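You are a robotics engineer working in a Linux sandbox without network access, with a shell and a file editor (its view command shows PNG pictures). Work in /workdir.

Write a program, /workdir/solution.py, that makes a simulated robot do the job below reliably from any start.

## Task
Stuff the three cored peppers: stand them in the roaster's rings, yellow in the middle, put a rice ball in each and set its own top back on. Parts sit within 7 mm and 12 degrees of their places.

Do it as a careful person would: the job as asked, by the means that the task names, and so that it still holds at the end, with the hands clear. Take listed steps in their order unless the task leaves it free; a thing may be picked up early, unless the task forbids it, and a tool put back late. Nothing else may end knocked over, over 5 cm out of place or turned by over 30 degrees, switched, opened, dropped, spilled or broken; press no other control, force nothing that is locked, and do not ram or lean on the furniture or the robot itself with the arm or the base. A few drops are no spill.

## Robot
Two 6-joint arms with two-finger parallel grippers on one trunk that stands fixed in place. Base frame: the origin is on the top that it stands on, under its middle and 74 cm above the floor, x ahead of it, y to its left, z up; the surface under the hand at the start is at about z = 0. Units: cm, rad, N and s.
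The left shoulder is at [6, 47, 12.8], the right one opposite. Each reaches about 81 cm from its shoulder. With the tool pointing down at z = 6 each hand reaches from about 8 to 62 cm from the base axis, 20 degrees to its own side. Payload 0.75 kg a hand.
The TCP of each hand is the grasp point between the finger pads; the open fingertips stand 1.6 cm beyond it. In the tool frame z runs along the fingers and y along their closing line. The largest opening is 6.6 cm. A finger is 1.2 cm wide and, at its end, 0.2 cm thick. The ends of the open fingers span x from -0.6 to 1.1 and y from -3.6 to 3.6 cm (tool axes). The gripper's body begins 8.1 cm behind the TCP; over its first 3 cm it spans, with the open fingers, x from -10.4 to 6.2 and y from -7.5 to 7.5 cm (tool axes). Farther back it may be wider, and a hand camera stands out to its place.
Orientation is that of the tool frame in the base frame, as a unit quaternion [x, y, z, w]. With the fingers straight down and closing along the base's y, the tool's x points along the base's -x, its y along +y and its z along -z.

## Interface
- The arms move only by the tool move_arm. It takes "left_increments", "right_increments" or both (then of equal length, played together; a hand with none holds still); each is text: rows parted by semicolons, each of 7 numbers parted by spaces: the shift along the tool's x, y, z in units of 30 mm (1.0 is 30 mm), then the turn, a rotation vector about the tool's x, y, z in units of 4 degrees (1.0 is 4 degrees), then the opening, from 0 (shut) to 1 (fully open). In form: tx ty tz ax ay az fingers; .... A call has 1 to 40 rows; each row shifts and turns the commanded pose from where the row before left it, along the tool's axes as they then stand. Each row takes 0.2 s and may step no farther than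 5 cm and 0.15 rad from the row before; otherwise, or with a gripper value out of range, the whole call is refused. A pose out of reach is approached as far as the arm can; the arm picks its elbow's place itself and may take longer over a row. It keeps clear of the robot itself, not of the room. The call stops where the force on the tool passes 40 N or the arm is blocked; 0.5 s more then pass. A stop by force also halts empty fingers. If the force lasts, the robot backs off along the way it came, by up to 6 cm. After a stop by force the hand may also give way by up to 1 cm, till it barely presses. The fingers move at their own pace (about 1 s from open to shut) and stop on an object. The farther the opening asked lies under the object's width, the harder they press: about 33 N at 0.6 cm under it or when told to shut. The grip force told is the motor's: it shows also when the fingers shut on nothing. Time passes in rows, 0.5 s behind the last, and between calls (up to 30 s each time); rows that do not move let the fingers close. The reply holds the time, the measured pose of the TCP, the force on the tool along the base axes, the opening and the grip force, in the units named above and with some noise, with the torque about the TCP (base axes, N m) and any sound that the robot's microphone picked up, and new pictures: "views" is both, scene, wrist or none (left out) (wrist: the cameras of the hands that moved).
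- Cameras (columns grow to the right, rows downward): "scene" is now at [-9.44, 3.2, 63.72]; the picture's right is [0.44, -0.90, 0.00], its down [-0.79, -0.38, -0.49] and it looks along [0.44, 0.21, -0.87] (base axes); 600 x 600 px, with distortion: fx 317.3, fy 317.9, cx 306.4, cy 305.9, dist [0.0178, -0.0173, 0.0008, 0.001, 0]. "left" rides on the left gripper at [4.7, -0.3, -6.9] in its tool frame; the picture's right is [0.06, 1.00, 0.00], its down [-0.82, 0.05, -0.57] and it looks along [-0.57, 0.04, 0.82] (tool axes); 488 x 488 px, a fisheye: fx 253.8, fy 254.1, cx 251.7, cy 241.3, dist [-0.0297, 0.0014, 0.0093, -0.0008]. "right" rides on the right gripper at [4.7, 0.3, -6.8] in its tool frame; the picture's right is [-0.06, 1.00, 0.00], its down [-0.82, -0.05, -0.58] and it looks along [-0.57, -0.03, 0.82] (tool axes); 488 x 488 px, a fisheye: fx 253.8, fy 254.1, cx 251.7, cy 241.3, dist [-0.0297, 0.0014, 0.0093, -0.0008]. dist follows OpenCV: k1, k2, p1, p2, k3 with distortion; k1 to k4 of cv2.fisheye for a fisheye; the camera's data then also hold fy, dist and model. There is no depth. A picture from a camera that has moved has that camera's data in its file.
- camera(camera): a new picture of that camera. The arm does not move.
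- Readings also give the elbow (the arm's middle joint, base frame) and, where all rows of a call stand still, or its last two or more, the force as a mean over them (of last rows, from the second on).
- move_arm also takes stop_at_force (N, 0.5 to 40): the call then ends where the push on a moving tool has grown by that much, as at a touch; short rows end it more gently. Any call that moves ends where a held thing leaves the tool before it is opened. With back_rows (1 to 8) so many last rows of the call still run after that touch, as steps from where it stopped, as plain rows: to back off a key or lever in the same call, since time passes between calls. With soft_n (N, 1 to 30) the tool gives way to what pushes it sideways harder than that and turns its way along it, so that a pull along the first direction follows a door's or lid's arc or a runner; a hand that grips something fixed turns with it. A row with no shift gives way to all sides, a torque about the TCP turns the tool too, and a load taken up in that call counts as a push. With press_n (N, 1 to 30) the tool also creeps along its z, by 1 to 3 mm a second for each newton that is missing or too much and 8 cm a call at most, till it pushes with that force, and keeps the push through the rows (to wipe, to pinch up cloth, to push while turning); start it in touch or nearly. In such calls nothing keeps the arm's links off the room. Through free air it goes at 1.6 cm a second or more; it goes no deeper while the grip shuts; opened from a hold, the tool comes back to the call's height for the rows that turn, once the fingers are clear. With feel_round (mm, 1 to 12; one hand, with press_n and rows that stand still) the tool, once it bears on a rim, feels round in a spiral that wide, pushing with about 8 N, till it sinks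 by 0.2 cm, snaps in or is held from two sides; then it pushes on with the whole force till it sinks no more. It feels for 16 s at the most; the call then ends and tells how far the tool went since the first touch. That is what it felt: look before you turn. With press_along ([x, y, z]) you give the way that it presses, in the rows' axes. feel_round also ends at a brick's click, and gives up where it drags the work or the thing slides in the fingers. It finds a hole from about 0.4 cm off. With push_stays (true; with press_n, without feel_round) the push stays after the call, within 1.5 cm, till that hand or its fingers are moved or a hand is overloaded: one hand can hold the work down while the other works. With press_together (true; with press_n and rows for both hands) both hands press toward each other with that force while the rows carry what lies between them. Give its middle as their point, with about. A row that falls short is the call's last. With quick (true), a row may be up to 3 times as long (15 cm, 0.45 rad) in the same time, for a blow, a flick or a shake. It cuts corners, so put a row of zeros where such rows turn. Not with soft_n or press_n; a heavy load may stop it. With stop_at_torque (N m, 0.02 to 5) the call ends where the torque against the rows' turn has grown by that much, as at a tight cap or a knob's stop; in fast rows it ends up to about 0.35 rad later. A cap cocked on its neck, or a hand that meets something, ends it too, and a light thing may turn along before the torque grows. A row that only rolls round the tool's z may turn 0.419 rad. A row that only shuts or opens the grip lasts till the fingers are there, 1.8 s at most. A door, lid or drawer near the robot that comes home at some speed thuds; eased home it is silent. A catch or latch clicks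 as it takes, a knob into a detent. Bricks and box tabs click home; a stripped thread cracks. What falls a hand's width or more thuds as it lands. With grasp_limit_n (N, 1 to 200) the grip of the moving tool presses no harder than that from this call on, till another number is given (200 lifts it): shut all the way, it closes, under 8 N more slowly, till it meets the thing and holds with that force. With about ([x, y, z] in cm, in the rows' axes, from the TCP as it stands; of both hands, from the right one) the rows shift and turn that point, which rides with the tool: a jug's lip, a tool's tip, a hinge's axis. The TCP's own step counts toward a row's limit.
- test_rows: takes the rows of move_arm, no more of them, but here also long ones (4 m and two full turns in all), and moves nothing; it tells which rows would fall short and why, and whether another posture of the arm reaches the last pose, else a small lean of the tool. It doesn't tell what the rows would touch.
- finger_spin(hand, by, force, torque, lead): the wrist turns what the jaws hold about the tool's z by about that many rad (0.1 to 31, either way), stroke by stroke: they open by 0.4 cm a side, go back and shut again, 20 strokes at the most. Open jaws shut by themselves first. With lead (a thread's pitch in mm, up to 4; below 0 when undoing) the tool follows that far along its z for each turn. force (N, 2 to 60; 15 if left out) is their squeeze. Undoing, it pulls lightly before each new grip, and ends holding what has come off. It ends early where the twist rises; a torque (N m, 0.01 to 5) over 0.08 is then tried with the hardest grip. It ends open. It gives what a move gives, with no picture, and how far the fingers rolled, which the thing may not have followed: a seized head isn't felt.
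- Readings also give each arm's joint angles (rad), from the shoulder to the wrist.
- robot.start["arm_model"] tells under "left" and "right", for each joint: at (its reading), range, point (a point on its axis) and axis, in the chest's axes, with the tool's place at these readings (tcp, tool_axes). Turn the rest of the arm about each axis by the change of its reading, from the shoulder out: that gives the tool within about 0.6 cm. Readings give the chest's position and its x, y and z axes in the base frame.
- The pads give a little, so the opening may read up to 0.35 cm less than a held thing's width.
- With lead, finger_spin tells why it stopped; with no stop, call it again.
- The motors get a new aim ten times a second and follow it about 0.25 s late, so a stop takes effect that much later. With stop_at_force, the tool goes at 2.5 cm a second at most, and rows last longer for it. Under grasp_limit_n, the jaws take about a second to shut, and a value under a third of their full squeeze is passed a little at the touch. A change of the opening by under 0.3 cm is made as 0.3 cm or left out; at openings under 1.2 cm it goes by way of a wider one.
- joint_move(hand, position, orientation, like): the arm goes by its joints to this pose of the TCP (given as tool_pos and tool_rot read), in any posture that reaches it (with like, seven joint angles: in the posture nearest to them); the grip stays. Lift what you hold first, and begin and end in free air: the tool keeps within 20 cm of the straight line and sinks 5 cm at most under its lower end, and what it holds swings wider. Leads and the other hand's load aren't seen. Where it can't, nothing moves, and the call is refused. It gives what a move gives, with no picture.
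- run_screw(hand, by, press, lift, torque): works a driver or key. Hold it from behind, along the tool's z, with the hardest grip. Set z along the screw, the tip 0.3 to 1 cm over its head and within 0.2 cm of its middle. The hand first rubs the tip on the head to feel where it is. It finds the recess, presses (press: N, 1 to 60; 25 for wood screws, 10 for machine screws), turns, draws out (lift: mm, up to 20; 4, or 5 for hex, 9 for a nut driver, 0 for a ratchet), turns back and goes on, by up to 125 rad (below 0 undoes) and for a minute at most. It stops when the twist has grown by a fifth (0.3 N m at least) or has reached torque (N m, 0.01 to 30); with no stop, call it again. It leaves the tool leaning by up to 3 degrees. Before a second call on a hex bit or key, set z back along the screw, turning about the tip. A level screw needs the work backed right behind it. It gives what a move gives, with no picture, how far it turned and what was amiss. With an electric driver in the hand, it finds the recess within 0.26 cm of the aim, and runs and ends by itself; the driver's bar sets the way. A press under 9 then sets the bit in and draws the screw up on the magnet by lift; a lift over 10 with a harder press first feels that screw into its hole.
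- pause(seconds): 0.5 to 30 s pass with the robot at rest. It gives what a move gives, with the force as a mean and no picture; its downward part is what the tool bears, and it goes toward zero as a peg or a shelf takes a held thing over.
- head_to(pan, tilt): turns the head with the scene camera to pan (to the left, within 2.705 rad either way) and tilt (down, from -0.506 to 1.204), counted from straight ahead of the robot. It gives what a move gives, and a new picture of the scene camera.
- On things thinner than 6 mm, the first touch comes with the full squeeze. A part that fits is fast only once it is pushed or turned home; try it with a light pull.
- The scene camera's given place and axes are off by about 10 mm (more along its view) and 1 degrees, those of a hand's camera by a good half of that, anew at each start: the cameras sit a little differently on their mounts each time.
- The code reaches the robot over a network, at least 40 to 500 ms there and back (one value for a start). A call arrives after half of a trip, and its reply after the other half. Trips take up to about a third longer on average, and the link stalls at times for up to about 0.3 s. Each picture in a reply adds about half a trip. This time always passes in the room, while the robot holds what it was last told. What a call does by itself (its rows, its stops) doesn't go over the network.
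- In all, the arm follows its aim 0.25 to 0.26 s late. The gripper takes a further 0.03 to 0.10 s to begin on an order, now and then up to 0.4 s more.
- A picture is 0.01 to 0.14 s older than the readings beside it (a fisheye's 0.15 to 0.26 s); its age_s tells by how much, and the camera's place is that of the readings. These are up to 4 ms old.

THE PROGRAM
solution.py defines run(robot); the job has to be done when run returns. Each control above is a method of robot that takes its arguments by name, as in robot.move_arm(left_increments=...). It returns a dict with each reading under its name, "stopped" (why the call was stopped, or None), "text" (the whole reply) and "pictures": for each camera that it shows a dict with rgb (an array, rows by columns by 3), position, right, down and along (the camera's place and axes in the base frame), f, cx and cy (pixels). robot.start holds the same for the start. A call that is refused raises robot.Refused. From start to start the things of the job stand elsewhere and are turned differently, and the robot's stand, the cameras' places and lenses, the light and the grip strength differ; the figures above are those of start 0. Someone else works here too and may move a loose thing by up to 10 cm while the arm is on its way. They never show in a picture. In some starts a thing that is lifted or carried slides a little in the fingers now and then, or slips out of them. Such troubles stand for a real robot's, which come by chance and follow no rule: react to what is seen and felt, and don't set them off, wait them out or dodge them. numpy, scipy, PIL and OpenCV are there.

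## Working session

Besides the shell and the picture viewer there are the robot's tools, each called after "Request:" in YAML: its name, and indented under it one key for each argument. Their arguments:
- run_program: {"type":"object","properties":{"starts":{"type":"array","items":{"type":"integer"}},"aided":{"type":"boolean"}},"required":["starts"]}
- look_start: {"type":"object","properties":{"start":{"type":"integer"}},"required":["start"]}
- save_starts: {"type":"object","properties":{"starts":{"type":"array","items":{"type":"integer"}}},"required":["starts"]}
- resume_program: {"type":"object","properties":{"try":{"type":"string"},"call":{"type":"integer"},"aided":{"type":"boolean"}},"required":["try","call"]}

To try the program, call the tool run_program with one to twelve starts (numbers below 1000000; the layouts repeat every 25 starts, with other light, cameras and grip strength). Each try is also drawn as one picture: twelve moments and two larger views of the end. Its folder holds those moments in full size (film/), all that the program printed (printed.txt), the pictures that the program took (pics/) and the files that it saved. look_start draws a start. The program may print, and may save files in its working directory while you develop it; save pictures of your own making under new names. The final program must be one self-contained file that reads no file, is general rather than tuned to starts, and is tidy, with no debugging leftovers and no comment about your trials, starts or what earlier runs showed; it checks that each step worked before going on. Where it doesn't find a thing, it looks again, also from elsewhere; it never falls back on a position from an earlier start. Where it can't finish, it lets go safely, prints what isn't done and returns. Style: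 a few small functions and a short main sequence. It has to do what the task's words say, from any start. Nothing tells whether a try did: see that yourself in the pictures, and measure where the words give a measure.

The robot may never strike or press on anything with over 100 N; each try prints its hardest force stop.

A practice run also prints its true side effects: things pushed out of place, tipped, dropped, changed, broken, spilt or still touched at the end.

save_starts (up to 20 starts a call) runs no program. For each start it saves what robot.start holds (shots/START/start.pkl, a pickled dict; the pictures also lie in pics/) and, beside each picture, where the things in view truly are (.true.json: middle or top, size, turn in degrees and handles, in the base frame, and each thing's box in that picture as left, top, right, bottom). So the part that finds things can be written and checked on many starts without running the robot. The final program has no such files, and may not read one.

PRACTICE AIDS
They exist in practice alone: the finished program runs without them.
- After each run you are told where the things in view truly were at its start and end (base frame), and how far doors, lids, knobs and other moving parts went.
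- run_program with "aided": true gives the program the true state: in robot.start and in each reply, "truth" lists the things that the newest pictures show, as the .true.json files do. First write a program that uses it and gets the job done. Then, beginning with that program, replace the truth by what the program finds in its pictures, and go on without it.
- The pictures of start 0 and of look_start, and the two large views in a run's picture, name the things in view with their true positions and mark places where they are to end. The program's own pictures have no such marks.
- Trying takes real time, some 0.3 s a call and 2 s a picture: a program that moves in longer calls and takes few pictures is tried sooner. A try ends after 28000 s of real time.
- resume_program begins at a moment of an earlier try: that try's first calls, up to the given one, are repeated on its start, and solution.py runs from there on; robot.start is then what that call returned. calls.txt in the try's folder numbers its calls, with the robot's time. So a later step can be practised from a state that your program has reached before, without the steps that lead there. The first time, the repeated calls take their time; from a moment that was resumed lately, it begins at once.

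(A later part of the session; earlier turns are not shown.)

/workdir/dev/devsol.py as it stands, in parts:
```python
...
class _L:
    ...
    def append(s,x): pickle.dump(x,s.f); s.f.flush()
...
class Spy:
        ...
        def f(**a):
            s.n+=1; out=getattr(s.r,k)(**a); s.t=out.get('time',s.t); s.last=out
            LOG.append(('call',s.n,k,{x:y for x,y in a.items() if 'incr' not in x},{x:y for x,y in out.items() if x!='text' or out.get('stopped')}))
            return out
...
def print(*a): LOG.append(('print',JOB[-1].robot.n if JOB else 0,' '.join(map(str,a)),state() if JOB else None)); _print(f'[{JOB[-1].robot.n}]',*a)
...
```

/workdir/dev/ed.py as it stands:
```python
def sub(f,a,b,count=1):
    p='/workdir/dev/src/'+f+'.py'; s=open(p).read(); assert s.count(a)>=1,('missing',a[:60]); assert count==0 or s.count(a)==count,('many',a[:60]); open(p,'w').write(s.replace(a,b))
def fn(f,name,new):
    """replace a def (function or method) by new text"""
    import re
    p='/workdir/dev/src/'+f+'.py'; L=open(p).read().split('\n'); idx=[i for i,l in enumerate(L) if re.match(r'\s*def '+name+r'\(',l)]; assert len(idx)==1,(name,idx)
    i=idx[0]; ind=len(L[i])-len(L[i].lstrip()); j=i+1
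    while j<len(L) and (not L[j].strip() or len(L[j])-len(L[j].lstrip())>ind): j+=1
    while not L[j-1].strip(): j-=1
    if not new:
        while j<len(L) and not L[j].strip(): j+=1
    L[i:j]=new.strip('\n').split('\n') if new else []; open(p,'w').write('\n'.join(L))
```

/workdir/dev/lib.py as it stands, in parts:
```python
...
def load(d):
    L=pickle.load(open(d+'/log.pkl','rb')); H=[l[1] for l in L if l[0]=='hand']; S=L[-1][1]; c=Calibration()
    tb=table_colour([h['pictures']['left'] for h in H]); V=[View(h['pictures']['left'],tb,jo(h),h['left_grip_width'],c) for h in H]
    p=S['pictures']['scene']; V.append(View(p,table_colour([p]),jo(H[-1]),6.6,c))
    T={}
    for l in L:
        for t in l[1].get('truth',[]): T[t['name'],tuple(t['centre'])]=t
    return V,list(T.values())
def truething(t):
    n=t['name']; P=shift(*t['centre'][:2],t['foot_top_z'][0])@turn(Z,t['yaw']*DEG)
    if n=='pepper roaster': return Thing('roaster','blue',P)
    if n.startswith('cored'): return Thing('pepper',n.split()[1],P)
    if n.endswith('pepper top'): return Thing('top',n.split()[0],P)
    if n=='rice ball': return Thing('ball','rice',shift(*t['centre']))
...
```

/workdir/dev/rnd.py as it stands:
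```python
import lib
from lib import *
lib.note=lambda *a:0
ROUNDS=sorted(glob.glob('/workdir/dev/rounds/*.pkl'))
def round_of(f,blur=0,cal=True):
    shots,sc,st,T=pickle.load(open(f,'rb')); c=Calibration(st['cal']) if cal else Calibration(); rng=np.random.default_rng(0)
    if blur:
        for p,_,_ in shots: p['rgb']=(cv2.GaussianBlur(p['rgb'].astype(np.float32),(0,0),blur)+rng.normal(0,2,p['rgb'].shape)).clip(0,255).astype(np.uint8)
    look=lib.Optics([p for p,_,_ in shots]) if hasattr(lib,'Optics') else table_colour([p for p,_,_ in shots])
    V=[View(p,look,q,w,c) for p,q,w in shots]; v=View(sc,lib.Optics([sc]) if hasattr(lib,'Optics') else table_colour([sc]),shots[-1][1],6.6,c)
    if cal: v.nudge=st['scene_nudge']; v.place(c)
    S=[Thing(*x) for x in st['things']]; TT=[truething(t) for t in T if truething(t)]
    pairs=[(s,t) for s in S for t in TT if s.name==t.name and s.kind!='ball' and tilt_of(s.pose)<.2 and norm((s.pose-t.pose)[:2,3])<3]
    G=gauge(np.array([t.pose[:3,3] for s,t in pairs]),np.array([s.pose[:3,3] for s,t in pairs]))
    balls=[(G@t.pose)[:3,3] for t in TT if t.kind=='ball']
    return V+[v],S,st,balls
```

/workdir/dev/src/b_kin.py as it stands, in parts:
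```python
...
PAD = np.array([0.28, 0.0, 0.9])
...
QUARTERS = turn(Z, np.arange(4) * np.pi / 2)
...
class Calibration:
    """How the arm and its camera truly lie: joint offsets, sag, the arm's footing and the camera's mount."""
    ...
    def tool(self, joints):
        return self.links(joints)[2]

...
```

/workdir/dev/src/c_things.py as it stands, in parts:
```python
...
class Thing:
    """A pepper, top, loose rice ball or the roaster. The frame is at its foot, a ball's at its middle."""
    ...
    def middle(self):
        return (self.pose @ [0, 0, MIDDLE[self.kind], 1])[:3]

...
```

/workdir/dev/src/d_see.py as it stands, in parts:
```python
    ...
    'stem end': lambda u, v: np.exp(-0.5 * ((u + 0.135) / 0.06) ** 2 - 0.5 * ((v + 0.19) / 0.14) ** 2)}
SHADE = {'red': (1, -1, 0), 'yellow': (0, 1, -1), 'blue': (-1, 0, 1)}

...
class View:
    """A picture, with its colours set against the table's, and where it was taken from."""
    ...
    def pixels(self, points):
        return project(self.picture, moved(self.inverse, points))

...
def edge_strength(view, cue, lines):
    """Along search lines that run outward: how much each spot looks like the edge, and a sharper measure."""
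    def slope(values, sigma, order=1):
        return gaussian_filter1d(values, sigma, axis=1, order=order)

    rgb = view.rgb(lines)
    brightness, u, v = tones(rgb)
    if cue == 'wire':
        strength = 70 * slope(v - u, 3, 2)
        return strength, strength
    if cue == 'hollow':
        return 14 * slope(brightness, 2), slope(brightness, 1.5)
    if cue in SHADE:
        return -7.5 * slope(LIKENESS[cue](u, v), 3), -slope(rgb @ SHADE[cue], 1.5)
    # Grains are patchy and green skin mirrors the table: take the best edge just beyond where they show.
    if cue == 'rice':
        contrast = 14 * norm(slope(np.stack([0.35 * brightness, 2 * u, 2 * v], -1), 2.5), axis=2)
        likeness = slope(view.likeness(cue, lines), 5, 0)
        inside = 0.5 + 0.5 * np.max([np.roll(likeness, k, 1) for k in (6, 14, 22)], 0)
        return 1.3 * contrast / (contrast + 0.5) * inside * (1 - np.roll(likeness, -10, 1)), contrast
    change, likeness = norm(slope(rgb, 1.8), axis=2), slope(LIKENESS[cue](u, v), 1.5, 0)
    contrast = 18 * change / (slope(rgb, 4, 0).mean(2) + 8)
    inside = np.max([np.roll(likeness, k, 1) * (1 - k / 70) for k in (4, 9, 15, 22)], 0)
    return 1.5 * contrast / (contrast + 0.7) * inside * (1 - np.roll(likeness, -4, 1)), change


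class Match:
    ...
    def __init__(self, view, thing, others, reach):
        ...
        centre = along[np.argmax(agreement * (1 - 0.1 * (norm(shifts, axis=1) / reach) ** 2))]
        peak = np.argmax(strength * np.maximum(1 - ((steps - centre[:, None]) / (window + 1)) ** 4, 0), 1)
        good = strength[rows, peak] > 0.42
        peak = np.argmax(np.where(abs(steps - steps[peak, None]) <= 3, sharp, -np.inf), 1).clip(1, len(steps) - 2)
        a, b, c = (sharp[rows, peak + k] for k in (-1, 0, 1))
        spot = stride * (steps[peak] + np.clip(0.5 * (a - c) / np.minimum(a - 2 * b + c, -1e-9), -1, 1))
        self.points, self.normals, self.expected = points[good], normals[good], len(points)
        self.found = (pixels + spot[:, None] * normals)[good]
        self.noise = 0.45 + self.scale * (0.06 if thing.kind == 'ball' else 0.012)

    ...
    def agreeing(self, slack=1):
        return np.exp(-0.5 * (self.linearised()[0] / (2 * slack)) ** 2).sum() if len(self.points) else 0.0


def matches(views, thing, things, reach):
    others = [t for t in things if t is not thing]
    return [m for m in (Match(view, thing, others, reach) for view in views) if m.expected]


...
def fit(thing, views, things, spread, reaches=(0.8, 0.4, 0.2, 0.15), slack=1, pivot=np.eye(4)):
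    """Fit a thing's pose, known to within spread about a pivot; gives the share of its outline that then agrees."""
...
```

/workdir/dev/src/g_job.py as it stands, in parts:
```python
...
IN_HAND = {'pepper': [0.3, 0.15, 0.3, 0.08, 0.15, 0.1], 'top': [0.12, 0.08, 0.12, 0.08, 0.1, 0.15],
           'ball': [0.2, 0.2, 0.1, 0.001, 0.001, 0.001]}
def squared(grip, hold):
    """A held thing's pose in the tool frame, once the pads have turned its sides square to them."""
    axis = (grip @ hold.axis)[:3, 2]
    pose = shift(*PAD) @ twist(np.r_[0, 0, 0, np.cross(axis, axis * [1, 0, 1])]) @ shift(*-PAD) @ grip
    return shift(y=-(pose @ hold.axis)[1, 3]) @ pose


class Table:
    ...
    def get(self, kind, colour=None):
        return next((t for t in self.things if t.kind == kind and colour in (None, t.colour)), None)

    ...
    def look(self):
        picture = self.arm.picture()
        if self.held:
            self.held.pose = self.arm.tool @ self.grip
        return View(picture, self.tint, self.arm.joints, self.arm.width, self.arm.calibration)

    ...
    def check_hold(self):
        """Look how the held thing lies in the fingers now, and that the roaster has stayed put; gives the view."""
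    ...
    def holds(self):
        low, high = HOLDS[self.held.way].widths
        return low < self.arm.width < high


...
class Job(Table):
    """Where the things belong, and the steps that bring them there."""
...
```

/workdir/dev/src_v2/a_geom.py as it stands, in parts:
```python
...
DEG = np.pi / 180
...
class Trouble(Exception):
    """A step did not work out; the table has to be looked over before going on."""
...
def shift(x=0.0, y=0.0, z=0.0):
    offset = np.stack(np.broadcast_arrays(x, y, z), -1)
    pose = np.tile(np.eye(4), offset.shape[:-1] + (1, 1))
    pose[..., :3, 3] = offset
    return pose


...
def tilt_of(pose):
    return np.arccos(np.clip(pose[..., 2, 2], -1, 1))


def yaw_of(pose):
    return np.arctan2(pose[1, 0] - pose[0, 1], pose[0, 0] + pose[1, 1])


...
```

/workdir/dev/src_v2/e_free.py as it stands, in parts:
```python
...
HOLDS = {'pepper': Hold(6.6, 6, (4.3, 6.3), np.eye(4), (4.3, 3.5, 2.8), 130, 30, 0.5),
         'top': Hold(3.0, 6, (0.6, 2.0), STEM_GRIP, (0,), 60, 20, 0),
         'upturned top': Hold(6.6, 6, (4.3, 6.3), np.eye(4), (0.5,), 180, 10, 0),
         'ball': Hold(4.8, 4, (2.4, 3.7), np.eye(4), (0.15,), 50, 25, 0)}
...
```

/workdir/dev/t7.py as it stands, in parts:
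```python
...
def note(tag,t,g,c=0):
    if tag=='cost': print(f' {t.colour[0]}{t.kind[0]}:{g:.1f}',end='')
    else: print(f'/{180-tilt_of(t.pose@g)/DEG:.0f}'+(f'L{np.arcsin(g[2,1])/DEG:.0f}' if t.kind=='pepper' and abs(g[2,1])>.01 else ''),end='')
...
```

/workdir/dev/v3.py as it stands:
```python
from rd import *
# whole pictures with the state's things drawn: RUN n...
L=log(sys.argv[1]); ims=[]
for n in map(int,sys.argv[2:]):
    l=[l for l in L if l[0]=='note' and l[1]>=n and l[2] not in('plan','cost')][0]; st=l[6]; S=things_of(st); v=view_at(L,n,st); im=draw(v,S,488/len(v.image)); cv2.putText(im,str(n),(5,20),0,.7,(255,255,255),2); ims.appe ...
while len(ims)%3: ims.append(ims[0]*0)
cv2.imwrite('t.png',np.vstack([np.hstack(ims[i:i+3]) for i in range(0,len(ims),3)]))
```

```bash
cd /workdir/dev; python - <<'E'
from ed import *
sub('d_see','inside = 0.5 + 0.5 * np.max','inside = 0.3 + 0.7 * np.max')
E
python x7.py; python rd.py 019_start32 300 380 | cut -c1-300; python vy.py 019_start32 2>&1 | tail -14 | cut -c1-200; rm t.png; python v3.py 019_start32 330 336 339 343 350 352
```

```text
track 58 [0.56 0.6  0.81 0.97 0.99] [0.59 0.65 0.77 0.84 0.85] [-0.15 -0.11 -0.02  0.04  0.05] [0.   0.01 0.06 0.23 0.35]
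hold 110 [0.53 0.6  0.75 0.88 0.9 ] [0.43 0.57 0.69 0.77 0.79] [-0.22 -0.13 -0.01  0.06  0.1 ] [0.   0.01 0.06 0.23 0.45]
filled 29 [0.69 0.76 0.94 0.98 0.99] [0.59 0.6  0.76 0.86 0.88]
top 117 [0. 0. 0. 0. 0.]
empty 2 [0. 0. 0. 0. 0.] [0.01 0.01 0.01 0.02 0.02]

[300] t=807 green top cost 0.0#0 tilt 2: t303t(1.5/0 0.89) t307t(0.5/1 0.86) h310(2.0/5 0.83) h313(2.1/5 0.73) t313p(0.9/0 0.89) h315(1.0/5 0.61) h315(0.4/1 0.69) h317(1.1/2 0.49) h317(1.3/6 0.52) h317(1.4/9 0.61) h317(0.0/0 0.00) PUT318[-0.3 -0.4 -1.8]/1.2 t326t(1.7/14 0.70)
[328] t=881 green top cost 0.2#1 tilt 2: t330t(0.3/1 0.80) h337(1.8/11 0.58) h337(1.1/7 0.62) h337(3.2/14 0.67) h339(0.3/6 0.76) t339p(0.6/0 0.83) h341(0.7/2 0.65) h341(1.2/3 0.57) h341(1.7/12 0.68) h343(0.4/2 0.59) h343(1.5/4 0.62) h343(0.0/0 0.00) h343(0.0/0 0.00) PUT344[-0.2  0.4 -1.6]/1.7 t352t(
[354] t=940 green top cost 0.2#1 tilt 2: t356t(0.4/1 0.80) h363(0.7/5 0.61) h363(0.5/4 0.52) h363(1.1/4 0.67) h365(1.1/8 0.73) t365p(0.1/1 0.87) h367(0.9/2 0.55) h367(2.1/5 0.53) h367(1.5/4 0.62) h367(2.9/9 0.53) h370(1.5/4 0.60) h370(2.4/6 0.64) h370(4.4/4 0.64) h370(0.0/0 0.00) PUT371[ 0.8  0.1 -1
019_start32 | 53 yp est [2 2] y-1 t1 true [2 2] y-1 t0 | 78 rp est [-2 -1] y-2 t1 true [-1  0] y-1 t0 | 148 gp est [-3  1] y-3 t1 true [-3  0] y-3 t0 | 298 rt est [0 1] y1 t0 true [-1  0] y0 t0 | 326 [360 MB]
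```

View /workdir/dev/t.png

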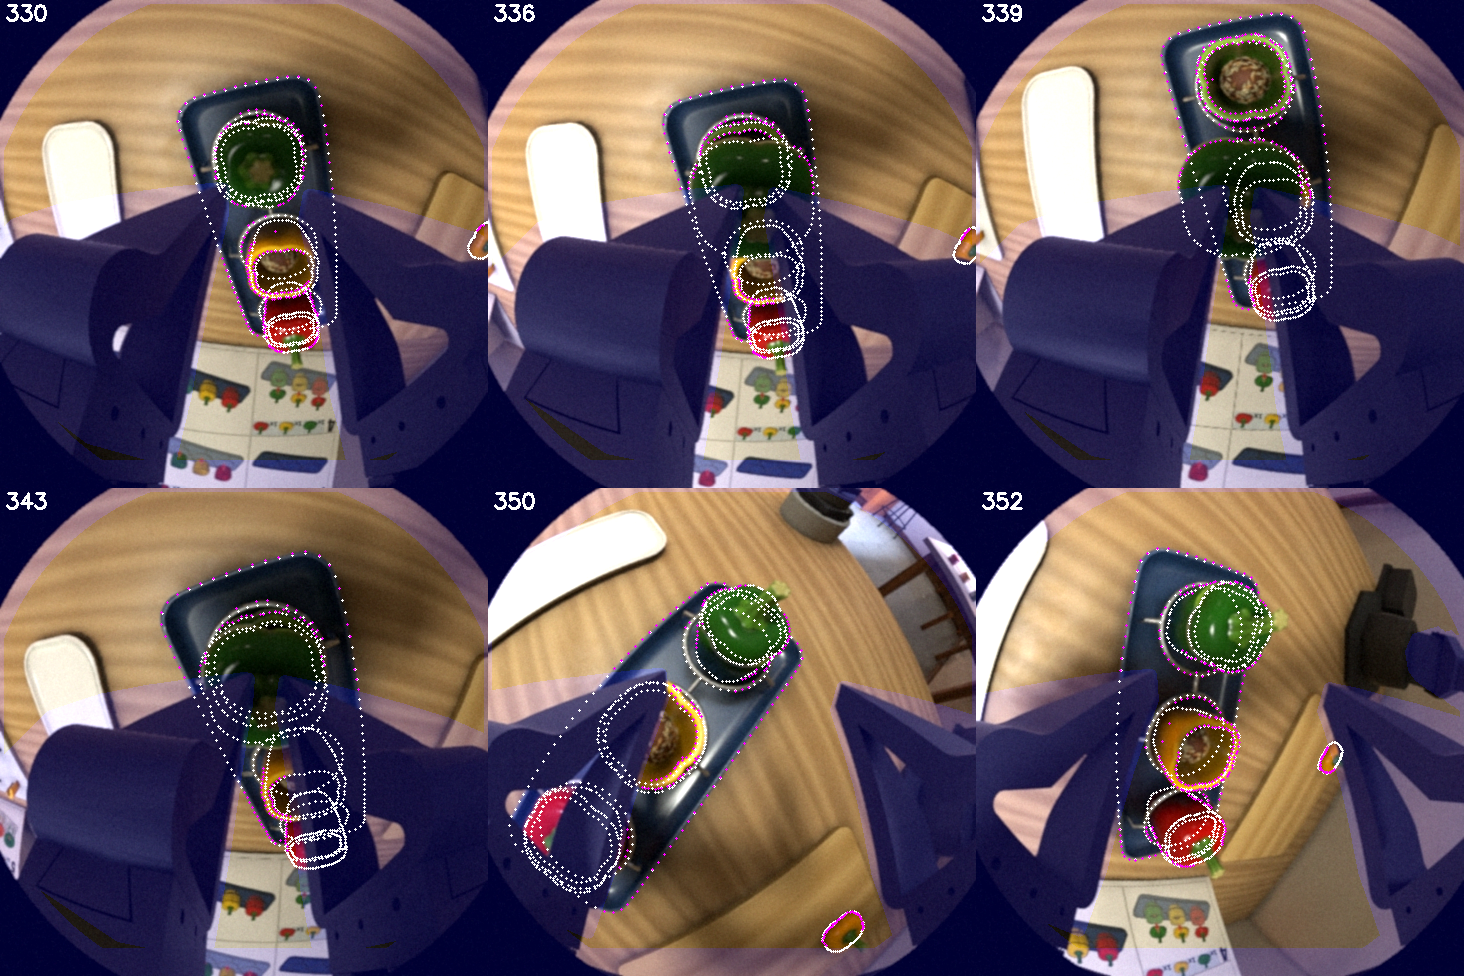

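```bash
cd /workdir/dev; cat > y1.py <<'E'
from rnd import *
import multiprocessing as mp
class FakeArm: pass
def one(f):
    notes,shots=pickle.load(open(f,'rb')); out=[]; grip=None; seq=[]
    for l,ns in notes:
        st=l[6]; S=[Thing(*x) for x in st['things']]; t=S[l[3]]; n=ns[-1]
        if l[2]=='track' and st['held'] is None:
            if seq: out.append(seq)
            grip=None; seq=[]
        if l[2]!='hold' or t.kind=='ball': continue
        c=Calibration(st['cal']); pic,q,w,T=shots[n]
        if t.kind=='top' and w>3: continue
        j=Job.__new__(Job); j.arm=FakeArm(); j.arm.tool=c.tool(q); j.arm.width=w; j.things=S; j.held=t; first=grip is None
        if first: grip=st['grip']; mem={}
        j.__dict__.update(mem); j.grip=grip; t.pose=j.arm.tool@grip
        if BLUR: pic['rgb']=(cv2.GaussianBlur(pic['rgb'].astype(np.float32),(0,0),BLUR)+np.random.default_rng(n).normal(0,2.5,pic['rgb'].shape)).clip(0,255).astype(np.uint8)
        v=View(pic,st['table'],q,w,c); j.look=lambda:v
        if first and hasattr(j,'take_hold'): j.take_hold(t)
        try: j.check_hold()
        except Trouble: pass
        grip=j.grip; mem={k:x for k,x in j.__dict__.items() if k.startswith('grip_')}
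        tr=[x for x in T if truething(x).name==t.name]; ro=[x for x in T if 'roaster' in x['name']]
        if tr and ro and tr[0]['tilt']<25:
            R=truething(ro[0]).pose; E=S[0].pose; G=min((E@Q@inv(R) for Q in QUARTERS[::2]),key=lambda g:abs(yaw_of(g)))
            if norm(G[:2,3])>4: continue
            e=(t.pose@[0,0,{'top':1.95,'pepper':2.75}[t.kind],1]-G@[*tr[0]['centre'],1])[:3]; y=((yaw_of(t.pose)-yaw_of(G))/DEG-tr[0]['yaw']+45)%90-45
            seq.append((f[6:-4],n,t.colour[0]+t.kind[0],norm(e[:2]),e[2],y,tilt_of(t.pose)/DEG-tr[0]['tilt'],t.middle[2]))
    return out
BLUR=float(sys.argv[1])
with mp.Pool(3) as p: A=sum(p.map(one,sorted(glob.glob('close/*.pkl')),1),[])
pickle.dump(A,open('y1.pkl','wb'))
for k in ('p','t'):
    for name,idx in (('2nd',1),('3rd',2),('last',-1)):
        E=np.array([s[idx][3:7] for s in A if s[-1][2][1]==k and len(s)>=3]); print(k,name,len(E),'xy',np.percentile(E[:,0],[50,95,100]),'z',np.percentile(E[:,1],[0,50,100]),'yaw',np.percentile(abs(E[:,2]),[50,90,97,100]).round(1),'tilt',np.percentile(abs(E[:,3]),[50,95,100]).round(1))
for s in A:
    if abs(s[-1][5])>6 or s[-1][3]>.4: print(s[0][:3],' '.join(f'{x[3]*10:.0f}/{x[5]:.0f}' for x in s),end='; ')
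E
nproc; time python y1.py 0
```

```text
2
p 2nd 97 xy [0.16 0.34 5.5 ] z [-0.3  -0.1   0.12] yaw [0.8 2.4 3.4 6.6] tilt [ 1.4  4.8 10.2]
p 3rd 97 xy [0.18 0.4  0.54] z [-0.33 -0.09  0.17] yaw [0.9 2.1 4.3 5.9] tilt [1.7 4.4 7.4]
p last 97 xy [0.17 0.39 0.76] z [-0.3  -0.11  0.16] yaw [0.9 2.2 3.8 5.9] tilt [ 1.8  5.1 14. ]
t 2nd 103 xy [0.15 0.3  0.42] z [-0.32 -0.08  0.18] yaw [ 2.   7.5  9.2 11. ] tilt [1.5 4.5 6.6]
t 3rd 103 xy [0.16 0.28 0.45] z [-0.36 -0.08  0.28] yaw [ 1.8  7.2 16.4 21.4] tilt [2.1 4.9 7.6]
t last 103 xy [0.16 0.31 0.42] z [-0.47 -0.11  0.31] yaw [ 1.8 12.6 16.9 19.7] tilt [2.4 4.9 8.2]
('017_start11', 305, 'gt') 2/1 3/7 3/-3 2/-14; ('017_start18', 87, 'yp') 2/-1 3/1 4/-0; ('017_start18', 144, 'rp') 2/2 2/-1 2/1 8/-2; ('018_start17', 48, 'yp') 2/0 1/1 5/-0 6/0; ('018_start17', 80, 'gp') 4/-1; ('018_start30', 106, 'gp') 4/-0 1/0 4/0 4/-0; ('018_start37', 529, 'yt') 4/3 4/3; ('018_start41', 320, 'gt') 3/-3 2/-5 1/-7 2/-10; ('019_start26', 148, 'rp') 2/1 1/0 3/1 4/1; ('019_start26', 587, 'rt') 4/1 4/-1 4/-2 4/-1; ('019_start28', 324, 'gt') 1/2 2/8 2/10 2/11; ('019_start32', 310, 'gt') 2/3 2/6 2/7 3/15; ('019_start32', 337, 'gt') 2/15 2/10 2/21 2/20; ('019_start32', 363, 'gt') 1/2 1/9 2/12 1/15; ('019_start32', 418, 'gt') 2/13 2/11 2/8 2/17; ('019_start32', 447, 'gt') 2/4 2/7 2/7 3/13; ('019_start32', 474, 'gt') 2/6 3/8 2/17 2/17; ('019_start32', 506, 'gt') 3/9 2/9 2/8 3/13; ('019_start32', 532, 'gt') 2/17 1/10 1/18 3/17; ('019_start32', 559, 'gt') 2/2 2/8 2/9 2/15; ('019_start32', 586, 'gt') 1/19 0/9 2/17 1/18; ('019_start49', 319, 'gt') 1/0 2/-0 2/-1 3/-6; 
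real	0m26.418s
user	0m47.904s
sys	0m3.929s
```

```bash
cd /workdir/dev; cat > y2.py <<'E'
import pickle,numpy as np,sys
A=pickle.load(open('y1.pkl','rb'))
for k in ('gt','rt','yt'):
    for idx in (0,1,2,-1):
        E=np.array([s[idx][3:7] for s in A if s[-1][2]==k and len(s)>=3 and '019_start32'!=s[0][0]]); print(k,idx,len(E),'yaw',np.percentile(E[:,2],[0,10,50,90,100]).round(1),'xy',np.percentile(E[:,0],[50,100]).round(2),end=' | ')
    print()
E
python y2.py; sed 's/try: j.check_hold()/try: pass/' y1.py > y1n.py; python y1n.py 0; echo; python y2.py
```

```text
gt 0 32 yaw [-2.6 -1.9  0.1  2.   3.1] xy [0.15 0.55] | gt 1 32 yaw [-6.2 -2.7  0.4  6.7  8. ] xy [0.17 0.39] | gt 2 32 yaw [-7.2 -3.   0.1  3.4 10.7] xy [0.18 0.31] | gt -1 32 yaw [-13.8  -4.7   0.2   3.2  11.2] xy [0.15 0.32] | 
rt 0 28 yaw [-4.5 -2.   0.2  2.3  3.6] xy [0.17 0.8 ] | rt 1 28 yaw [-4.1 -2.5  0.1  2.1  4.1] xy [0.15 0.42] | rt 2 28 yaw [-3.  -2.4  0.2  2.   4.1] xy [0.15 0.45] | rt -1 28 yaw [-3.2 -2.3  0.1  1.6  3.6] xy [0.16 0.42] | 
yt 0 31 yaw [-3.  -2.4 -0.   3.5 11.9] xy [0.17 0.75] | yt 1 31 yaw [-3.3 -1.7  0.9  3.6  8.4] xy [0.12 0.31] | yt 2 31 yaw [-2.7 -1.9  1.   3.8  5.8] xy [0.14 0.28] | yt -1 31 yaw [-3.  -1.6  1.   3.5  6. ] xy [0.14 0.31] | 
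p 2nd 97 xy [0.15 0.31 5.4 ] z [-0.26 -0.    1.04] yaw [0.5 1.4 3.3 6.1] tilt [0.8 2.9 5.6]
p 3rd 97 xy [0.14 0.32 0.43] z [-0.27  0.03  1.05] yaw [0.6 1.3 2.4 6.1] tilt [0.7 2.6 5.6]
p last 97 xy [0.13 0.33 0.45] z [-0.34  0.03  1.02] yaw [0.6 1.7 2.4 6.1] tilt [0.8 3.1 5.6]
t 2nd 103 xy [0.16 0.34 0.47] z [-0.08  0.1   0.7 ] yaw [ 1.2  3.8  7.6 10.2] tilt [0.6 2.8 5.2]
t 3rd 103 xy [0.17 0.32 0.48] z [-0.1   0.09  0.5 ] yaw [ 1.3  4.7  7.9 10.1] tilt [0.8 2.8 4.6]
t last 103 xy [0.17 0.32 0.46] z [-0.09  0.1   1.33] yaw [ 1.3  4.7  8.  10.1] tilt [0.7 2.6 3.5]
('017_start10', 287, 'rt') 2/-4 1/-8 1/-8 1/-8; ('017_start10', 321, 'gt') 4/0 4/-1 4/-0 4/-0; ('017_start4', 40, 'yp') 2/0 3/-0 4/1 4/1; ('018_start37', 391, 'yt') 1/11 1/10 1/10; ('018_start37', 529, 'yt') 2/17 3/17; ('018_start41', 118, 'gp') 6/2 5/2 4/2; ('019_start26', 148, 'rp') 1/0 1/-0 4/0 5/-0; ('019_start26', 559, 'gt') 3/7 2/6 3/6 2/6; ('019_start26', 587, 'rt') 5/-1 5/-1 5/-1 5/-1; ('019_start27', 231, 'gt') 2/0 1/-8 1/-8 2/-7; ('019_start28', 350, 'gt') 2/-9 1/-9 2/-9 1/-9; ('019_start31', 60, 'rp') 3/-7 2/-6 3/-6; ('019_start38', 328, 'gt') 5/4 2/4 2/8 2/8; 
gt 0 32 yaw [-8.8 -1.1  0.2  2.4  6.9] xy [0.17 0.56] | gt 1 32 yaw [-8.9 -2.7  0.   3.2  6.2] xy [0.19 0.41] | gt 2 32 yaw [-9.1 -2.1  0.2  3.2  8.2] xy [0.2  0.39] | gt -1 32 yaw [-9.1 -2.1 -0.2  3.3  8.1] xy [0.16 0.43] | 
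rt 0 28 yaw [-4.1 -1.9 -0.3  2.1  5.4] xy [0.18 0.82] | rt 1 28 yaw [-7.9 -2.2 -0.3  2.   5.5] xy [0.16 0.47] | rt 2 28 yaw [-7.9 -2.2 -0.3  2.4  5.7] xy [0.15 0.48] | rt -1 28 yaw [-8.1 -2.  -0.2  2.4  5.9] xy [0.15 0.46] | 
yt 0 31 yaw [-3.2 -2.   0.1  3.2 11.1] xy [0.17 0.76] | yt 1 31 yaw [-4.7 -2.8 -0.6  2.2 10.2] xy [0.15 0.31] | yt 2 31 yaw [-5.5 -3.  -0.6  3.2 10.1] xy [0.16 0.31] | yt -1 31 yaw [-5.3 -3.2 -0.6  3.3 10.1] xy [0.17 0.32] | 
```

```bash
cd /workdir/dev; cat > y3.py <<'E'
from rnd import *
ims=[]
for a in sys.argv[1:]:
    run,ns=a.split(':'); notes,shots=pickle.load(open(f'close/{run}.pkl','rb'))
    for n in map(int,ns.split(',')):
        l=[l for l,k in notes if l[1]>=n and l[2]=='hold'][0]; st=l[6]; S=[Thing(*x) for x in st['things']]; t=S[l[3]]; pic,q,w,T=shots[l[1]]; v=View(pic,st['table'],q,w,Calibration(st['cal']))
        c=v.pixels(t.middle[None])[0]-[0,15]; k=2.3; A=np.array([[k,0,185-k*c[0]],[0,k,130-k*c[1]]])
        im=cv2.warpAffine((255*(pic['rgb'][...,::-1]/255.)**.55).astype(np.uint8),A,(370,260),flags=cv2.INTER_CUBIC)
        for m in matches([v],t,S,.3):
            for p in m.found: cv2.circle(im,tuple((A@[*p,1]).round().astype(int)),1,(255,0,255),-1)
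        cv2.putText(im,f'{run[-2:]}:{l[1]}',(2,14),0,.5,(0,255,255)); ims.append(im)
while len(ims)%4: ims.append(ims[0]*0)
cv2.imwrite('t.png',np.vstack([np.hstack(ims[i:i+4]) for i in range(0,len(ims),4)]))
E
rm t.png; python y3.py 019_start32:310,313,315,317 017_start11:305,306,310,314 019_start28:324,325,328,331
```

```text
(no output)
```

View /workdir/dev/t.png

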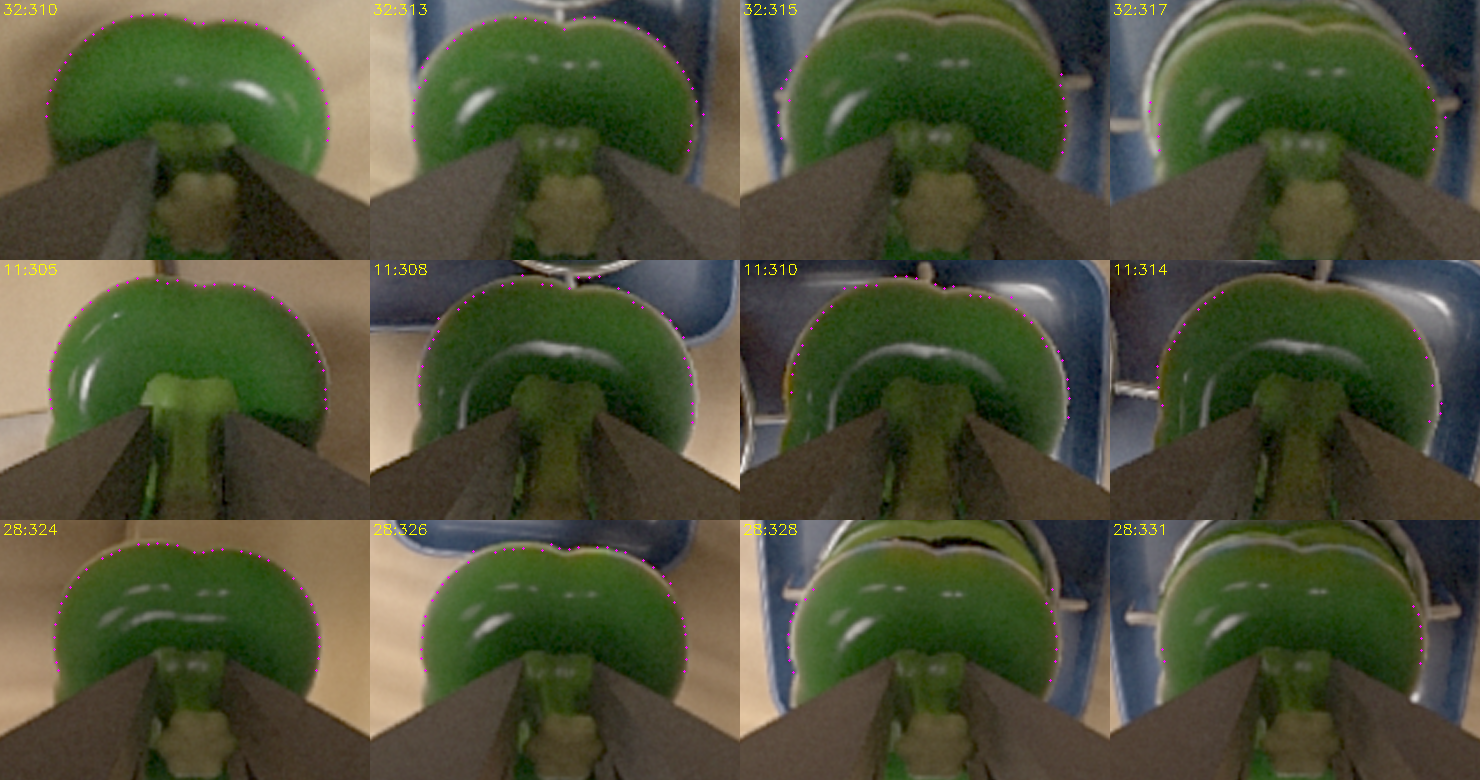

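```bash
cd /workdir/dev; cat > p6.py <<'E'
from ed import *
fn('g_job','check_hold','''    def check_hold(self):
        """Look how the held thing lies in the fingers now, and that the roaster has stayed put; gives the view."""
        view, thing = self.look(), self.held
        if not self.holds():
            raise Trouble(f'the {thing.name} is not held')
        points = sum(m.expected for m in matches([view], thing, self.things, 0.2)) + 4
        guesses = [(self.grip, KK[0], 0), (squared(self.grip, HOLDS[thing.way]), KK[0], 1), (self.grip, 1, KK[1]),
                   (self.grip, 2.5, KK[2]), (shift(z=1.2) @ self.grip, 2.5, KK[3])]
        best_worth, best_pose = 0.3, thing.pose
        for grip, looseness, doubt in guesses[:3:2] if thing.kind == 'ball' else guesses:
            before = thing.pose = self.arm.tool @ grip
            share = fit(thing, [view], self.things, looseness * np.array(IN_HAND[thing.kind]),
                        np.maximum(looseness * np.array([1, 0.6, 0.2, 0.1, 0]), 0.15), pivot=inv(grip) @ shift(*PAD))
            note('hold', thing, before, share)
            if share - doubt / points > best_worth:
                best_worth, best_pose = share - doubt / points, thing.pose
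            if share > 0.7:
                break
        thing.pose, self.grip = best_pose, inv(self.arm.tool) @ best_pose
        for match in matches([view], self.get('roaster'), self.things, 0.4):
            note('witness', match.thing, match.expected, match.agreeing(3) / match.expected)
            if match.expected > 40 and match.agreeing(3) < 0.2 * match.expected:
                raise Trouble('the roaster is not where it was')
        return view
''')
E
python p6.py; sed -i "s/^BLUR=float(sys.argv\[1\])/BLUR=float(sys.argv[1]); lib.KK=eval(sys.argv[2]) if len(sys.argv)>2 else 0/; s/(('2nd',1),('3rd',2),('last',-1))/(('last',-1),)/; s/mp.Pool(3)/mp.Pool(2)/" y1.py; for K in "(.2,4,6,8)" "(.2,6,8,10)" "(.1,5,7,9)" "(.35,4,6,8)"; do echo; echo $K; python y1.py 0 $K; done
```

```text
(.2,4,6,8)
p last 97 xy [0.14 0.34 0.51] z [-0.31 -0.07  0.17] yaw [0.8 2.  2.6 5.6] tilt [1.2 4.1 9.9]
t last 103 xy [0.16 0.29 0.41] z [-0.36 -0.03  0.24] yaw [1.5 6.7 7.9 9.8] tilt [2.4 5.3 7.9]
('017_start18', 87, 'yp') 2/-1 1/-1 4/-2; ('018_start17', 48, 'yp') 2/-1 0/-1 2/-1 5/-0; ('018_start37', 529, 'yt') 4/3 4/3; ('018_start7', 336, 'gt') 2/2 4/7 3/7 3/7; ('019_start26', 148, 'rp') 2/1 1/0 4/1 4/0; ('019_start26', 587, 'rt') 4/1 4/1 4/2 4/2; ('019_start28', 324, 'gt') 1/2 2/8 2/7 2/7; ('019_start28', 350, 'gt') 1/-9 2/7 2/7 1/7; ('019_start32', 337, 'gt') 2/1 1/9 2/8 2/8; ('019_start32', 363, 'gt') 1/1 2/9 2/9 2/10; ('019_start32', 418, 'gt') 2/2 2/8 2/8 2/8; ('019_start32', 447, 'gt') 2/2 2/7 2/8 2/7; ('019_start32', 474, 'gt') 3/2 2/7 2/7 2/8; ('019_start32', 506, 'gt') 3/2 2/8 2/8 2/8; ('019_start32', 532, 'gt') 3/1 2/9 3/8 2/8; ('019_start32', 559, 'gt') 2/3 2/5 2/6 2/6; ('019_start32', 586, 'gt') 2/2 1/7 3/6 2/8; ('019_start38', 328, 'gt') 5/3 2/4 2/8 2/8; 
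(.2,6,8,10)
p last 97 xy [0.14 0.35 0.51] z [-0.25 -0.06  0.17] yaw [0.7 1.8 2.5 5.5] tilt [1.  3.8 9.9]
t last 103 xy [0.14 0.28 0.41] z [-0.35  0.01  0.26] yaw [1.4 4.3 7.8 9.8] tilt [2.  5.3 7.9]
('017_start18', 87, 'yp') 3/-1 1/-1 4/-2; ('018_start17', 48, 'yp') 2/-1 0/-1 2/-1 5/-0; ('018_start37', 529, 'yt') 4/3 4/3; ('019_start26', 148, 'rp') 1/1 1/1 4/1 5/1; ('019_start26', 587, 'rt') 4/1 4/1 4/2 4/2; ('019_start28', 350, 'gt') 1/-9 1/-8 2/-8 1/-8; ('019_start32', 363, 'gt') 1/1 2/9 2/9 2/10; ('019_start32', 506, 'gt') 3/2 2/8 2/8 2/8; ('019_start32', 532, 'gt') 3/1 2/9 3/8 2/8; ('019_start32', 586, 'gt') 2/2 1/7 3/6 2/8; ('019_start38', 328, 'gt') 5/3 2/4 2/8 2/8; 
(.1,5,7,9)
p last 97 xy [0.15 0.34 0.49] z [-0.3  -0.08  0.17] yaw [0.8 2.2 3.3 6.1] tilt [1.3 3.9 8.2]
t last 103 xy [0.16 0.3  0.42] z [-0.39 -0.05  0.31] yaw [1.6 6.9 8.2 9.7] tilt [2.2 5.4 8.3]
('018_start17', 48, 'yp') 2/-1 0/-1 2/-1 5/-0; ('018_start37', 529, 'yt') 4/3 4/3; ('018_start7', 336, 'gt') 2/3 4/7 3/7 3/7; ('019_start26', 148, 'rp') 2/1 0/0 4/1 5/0; ('019_start26', 587, 'rt') 4/1 4/-1 4/-1 4/-1; ('019_start28', 324, 'gt') 1/2 2/8 2/8 2/7; ('019_start28', 350, 'gt') 1/-9 2/7 2/7 1/7; ('019_start32', 337, 'gt') 2/1 1/9 2/8 2/8; ('019_start32', 363, 'gt') 1/1 2/9 2/9 2/10; ('019_start32', 418, 'gt') 2/3 2/10 2/9 2/9; ('019_start32', 447, 'gt') 2/2 2/7 2/8 2/8; ('019_start32', 474, 'gt') 3/2 2/7 2/7 2/8; ('019_start32', 506, 'gt') 2/1 2/8 2/8 2/8; ('019_start32', 532, 'gt') 3/1 2/9 3/8 2/8; ('019_start32', 559, 'gt') 2/3 2/9 2/9 2/9; ('019_start38', 60, 'yp') 2/-0 1/4 1/6 1/6; ('019_start38', 328, 'gt') 5/4 2/4 2/8 2/8; 
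(.35,4,6,8)
p last 97 xy [0.15 0.36 0.44] z [-0.3  -0.08  0.17] yaw [0.7 1.9 2.5 4.3] tilt [1.4 4.6 9.8]
t last 103 xy [0.15 0.29 0.39] z [-0.35  0.    0.26] yaw [1.5 6.1 8.4 9.4] tilt [2.4 5.  7.7]
('017_start18', 87, 'yp') 2/-1 0/-1 4/-2; ('018_start37', 529, 'yt') 4/3 4/3; ('018_start7', 336, 'gt') 2/2 4/7 3/7 3/7; ('019_start26', 148, 'rp') 2/1 1/1 4/1 4/0; ('019_start28', 324, 'gt') 1/2 2/8 2/8 1/8; ('019_start28', 350, 'gt') 1/-8 1/-7 2/-6 1/-6; ('019_start32', 310, 'gt') 2/3 2/4 2/6 3/6; ('019_start32', 337, 'gt') 2/1 1/9 2/9 2/9; ('019_start32', 363, 'gt') 2/6 2/7 2/8 3/8; ('019_start32', 418, 'gt') 2/2 2/8 2/9 2/8; ('019_start32', 474, 'gt') 3/2 3/6 2/6 2/7; ('019_start32', 532, 'gt') 3/2 2/9 2/10 2/9; ('019_start32', 559, 'gt') 2/3 2/6 2/7 2/7; ('019_start32', 586, 'gt') 2/2 1/8 3/6 2/8; ('019_start38', 328, 'gt') 5/3 2/3 2/7 2/7; 
```

```bash
cd /workdir/dev; python - <<'E'
from ed import *
sub('d_see',"self.noise = 0.45 + self.scale * (0.06 if thing.kind == 'ball' else 0.012)","self.noise = 0.45 + self.scale * EDGE_DOUBT.get(thing.colour, 0.012)")
sub('d_see',"SHADE = {","EDGE_DOUBT = {'rice': 0.06, 'green': 0.035}\nSHADE = {")
E
for K in "(.2,4,6,8)" "(.2,3,5,7)"; do echo; echo $K; python y1.py 0 $K; done; echo; python y1.py .7 "(.2,4,6,8)"; echo; python vy.py 019_start32 | sed 's/|/\n/g' | tail -12
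```

```text
(.2,4,6,8)
p last 97 xy [0.13 0.34 0.51] z [-0.31 -0.07  0.17] yaw [0.6 1.7 2.6 5.6] tilt [1.  3.7 8.1]
t last 103 xy [0.15 0.28 0.41] z [-0.36  0.    0.27] yaw [1.5 3.8 4.6 8.3] tilt [1.9 5.1 7.9]
('017_start18', 87, 'yp') 2/-1 1/-1 4/-2; ('018_start17', 48, 'yp') 2/-1 0/-1 2/-1 5/-0; ('018_start37', 529, 'yt') 4/3 4/3; ('019_start26', 148, 'rp') 2/1 1/0 4/1 4/0; ('019_start26', 559, 'gt') 3/7 2/6 3/6 2/6; ('019_start26', 587, 'rt') 4/1 4/1 4/2 4/2; ('019_start28', 350, 'gt') 1/-9 1/-8 2/-8 1/-8; ('019_start38', 328, 'gt') 5/4 2/4 2/8 2/8; 
(.2,3,5,7)
p last 97 xy [0.13 0.34 0.51] z [-0.31 -0.07  0.17] yaw [0.6 1.7 2.8 5.6] tilt [1.2 3.7 8.1]
t last 103 xy [0.14 0.28 0.41] z [-0.36 -0.02  0.25] yaw [1.6 3.8 4.6 8.3] tilt [2.1 5.1 7.9]
('017_start18', 87, 'yp') 2/-1 1/-1 4/-2; ('018_start17', 48, 'yp') 2/-1 0/-1 2/-1 5/-0; ('018_start37', 529, 'yt') 4/3 4/3; ('019_start26', 148, 'rp') 2/1 1/0 4/1 4/0; ('019_start26', 559, 'gt') 3/7 2/6 3/6 2/6; ('019_start26', 587, 'rt') 4/1 4/1 4/2 4/2; ('019_start28', 350, 'gt') 1/-9 1/-8 2/-8 1/-8; ('019_start38', 328, 'gt') 5/4 2/4 2/8 2/8; 
p last 97 xy [0.13 0.35 0.48] z [-0.29 -0.07  0.17] yaw [0.7 2.  3.  5.5] tilt [0.9 3.7 7.4]
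t last 103 xy [0.14 0.28 0.33] z [-0.55 -0.01  0.27] yaw [1.6 3.9 4.9 8.3] tilt [1.9 4.8 7.6]
('017_start18', 87, 'yp') 2/-0 1/-0 4/-2; ('018_start17', 48, 'yp') 2/-1 0/-1 2/-1 5/-0; ('018_start37', 529, 'yt') 4/3 4/3; ('019_start26', 148, 'rp') 2/1 0/0 4/1 5/0; ('019_start26', 559, 'gt') 3/7 2/6 3/6 2/6; ('019_start28', 350, 'gt') 1/-9 1/-8 2/-8 1/-8; ('019_start38', 328, 'gt') 5/3 2/4 2/8 2/8; 
 298 rt est [0 1] y1 t0 true [-1  0] y0 t0 
 326 gt est [ 0 -1] y-14 t0 true [ 1 -1] y-14 t0 
 352 gt est [ 1 -1] y-20 t0 true [ 2 -1] y-20 t0 
 379 gt est [-2 -2] y-14 t0 true [-1 -2] y-14 t0 
 408 yt est [0 0] y1 t0 true [-1  0] y1 t0 
 434 gt est [ 0 -1] y-14 t1 true [ 1 -1] y-17 t0 
 463 gt est [ 2 -3] y-14 t0 true [ 2 -3] y-15 t0 
 490 gt est [ 0 -1] y-14 t0 true [1 0] y-18 t0 
 521 gt est [-1 -2] y-12 t1 true [ 1 -1] y-13 t0 
 548 gt est [ 0 -2] y-12 t1 true [ 1 -2] y-17 t0 
 574 gt est [-1 -2] y-13 t1 true [ 1 -1] y-15 t0 
 602 gt est [-2 -3] y-7 t0 true [ 0 -1] y-16 t0
```

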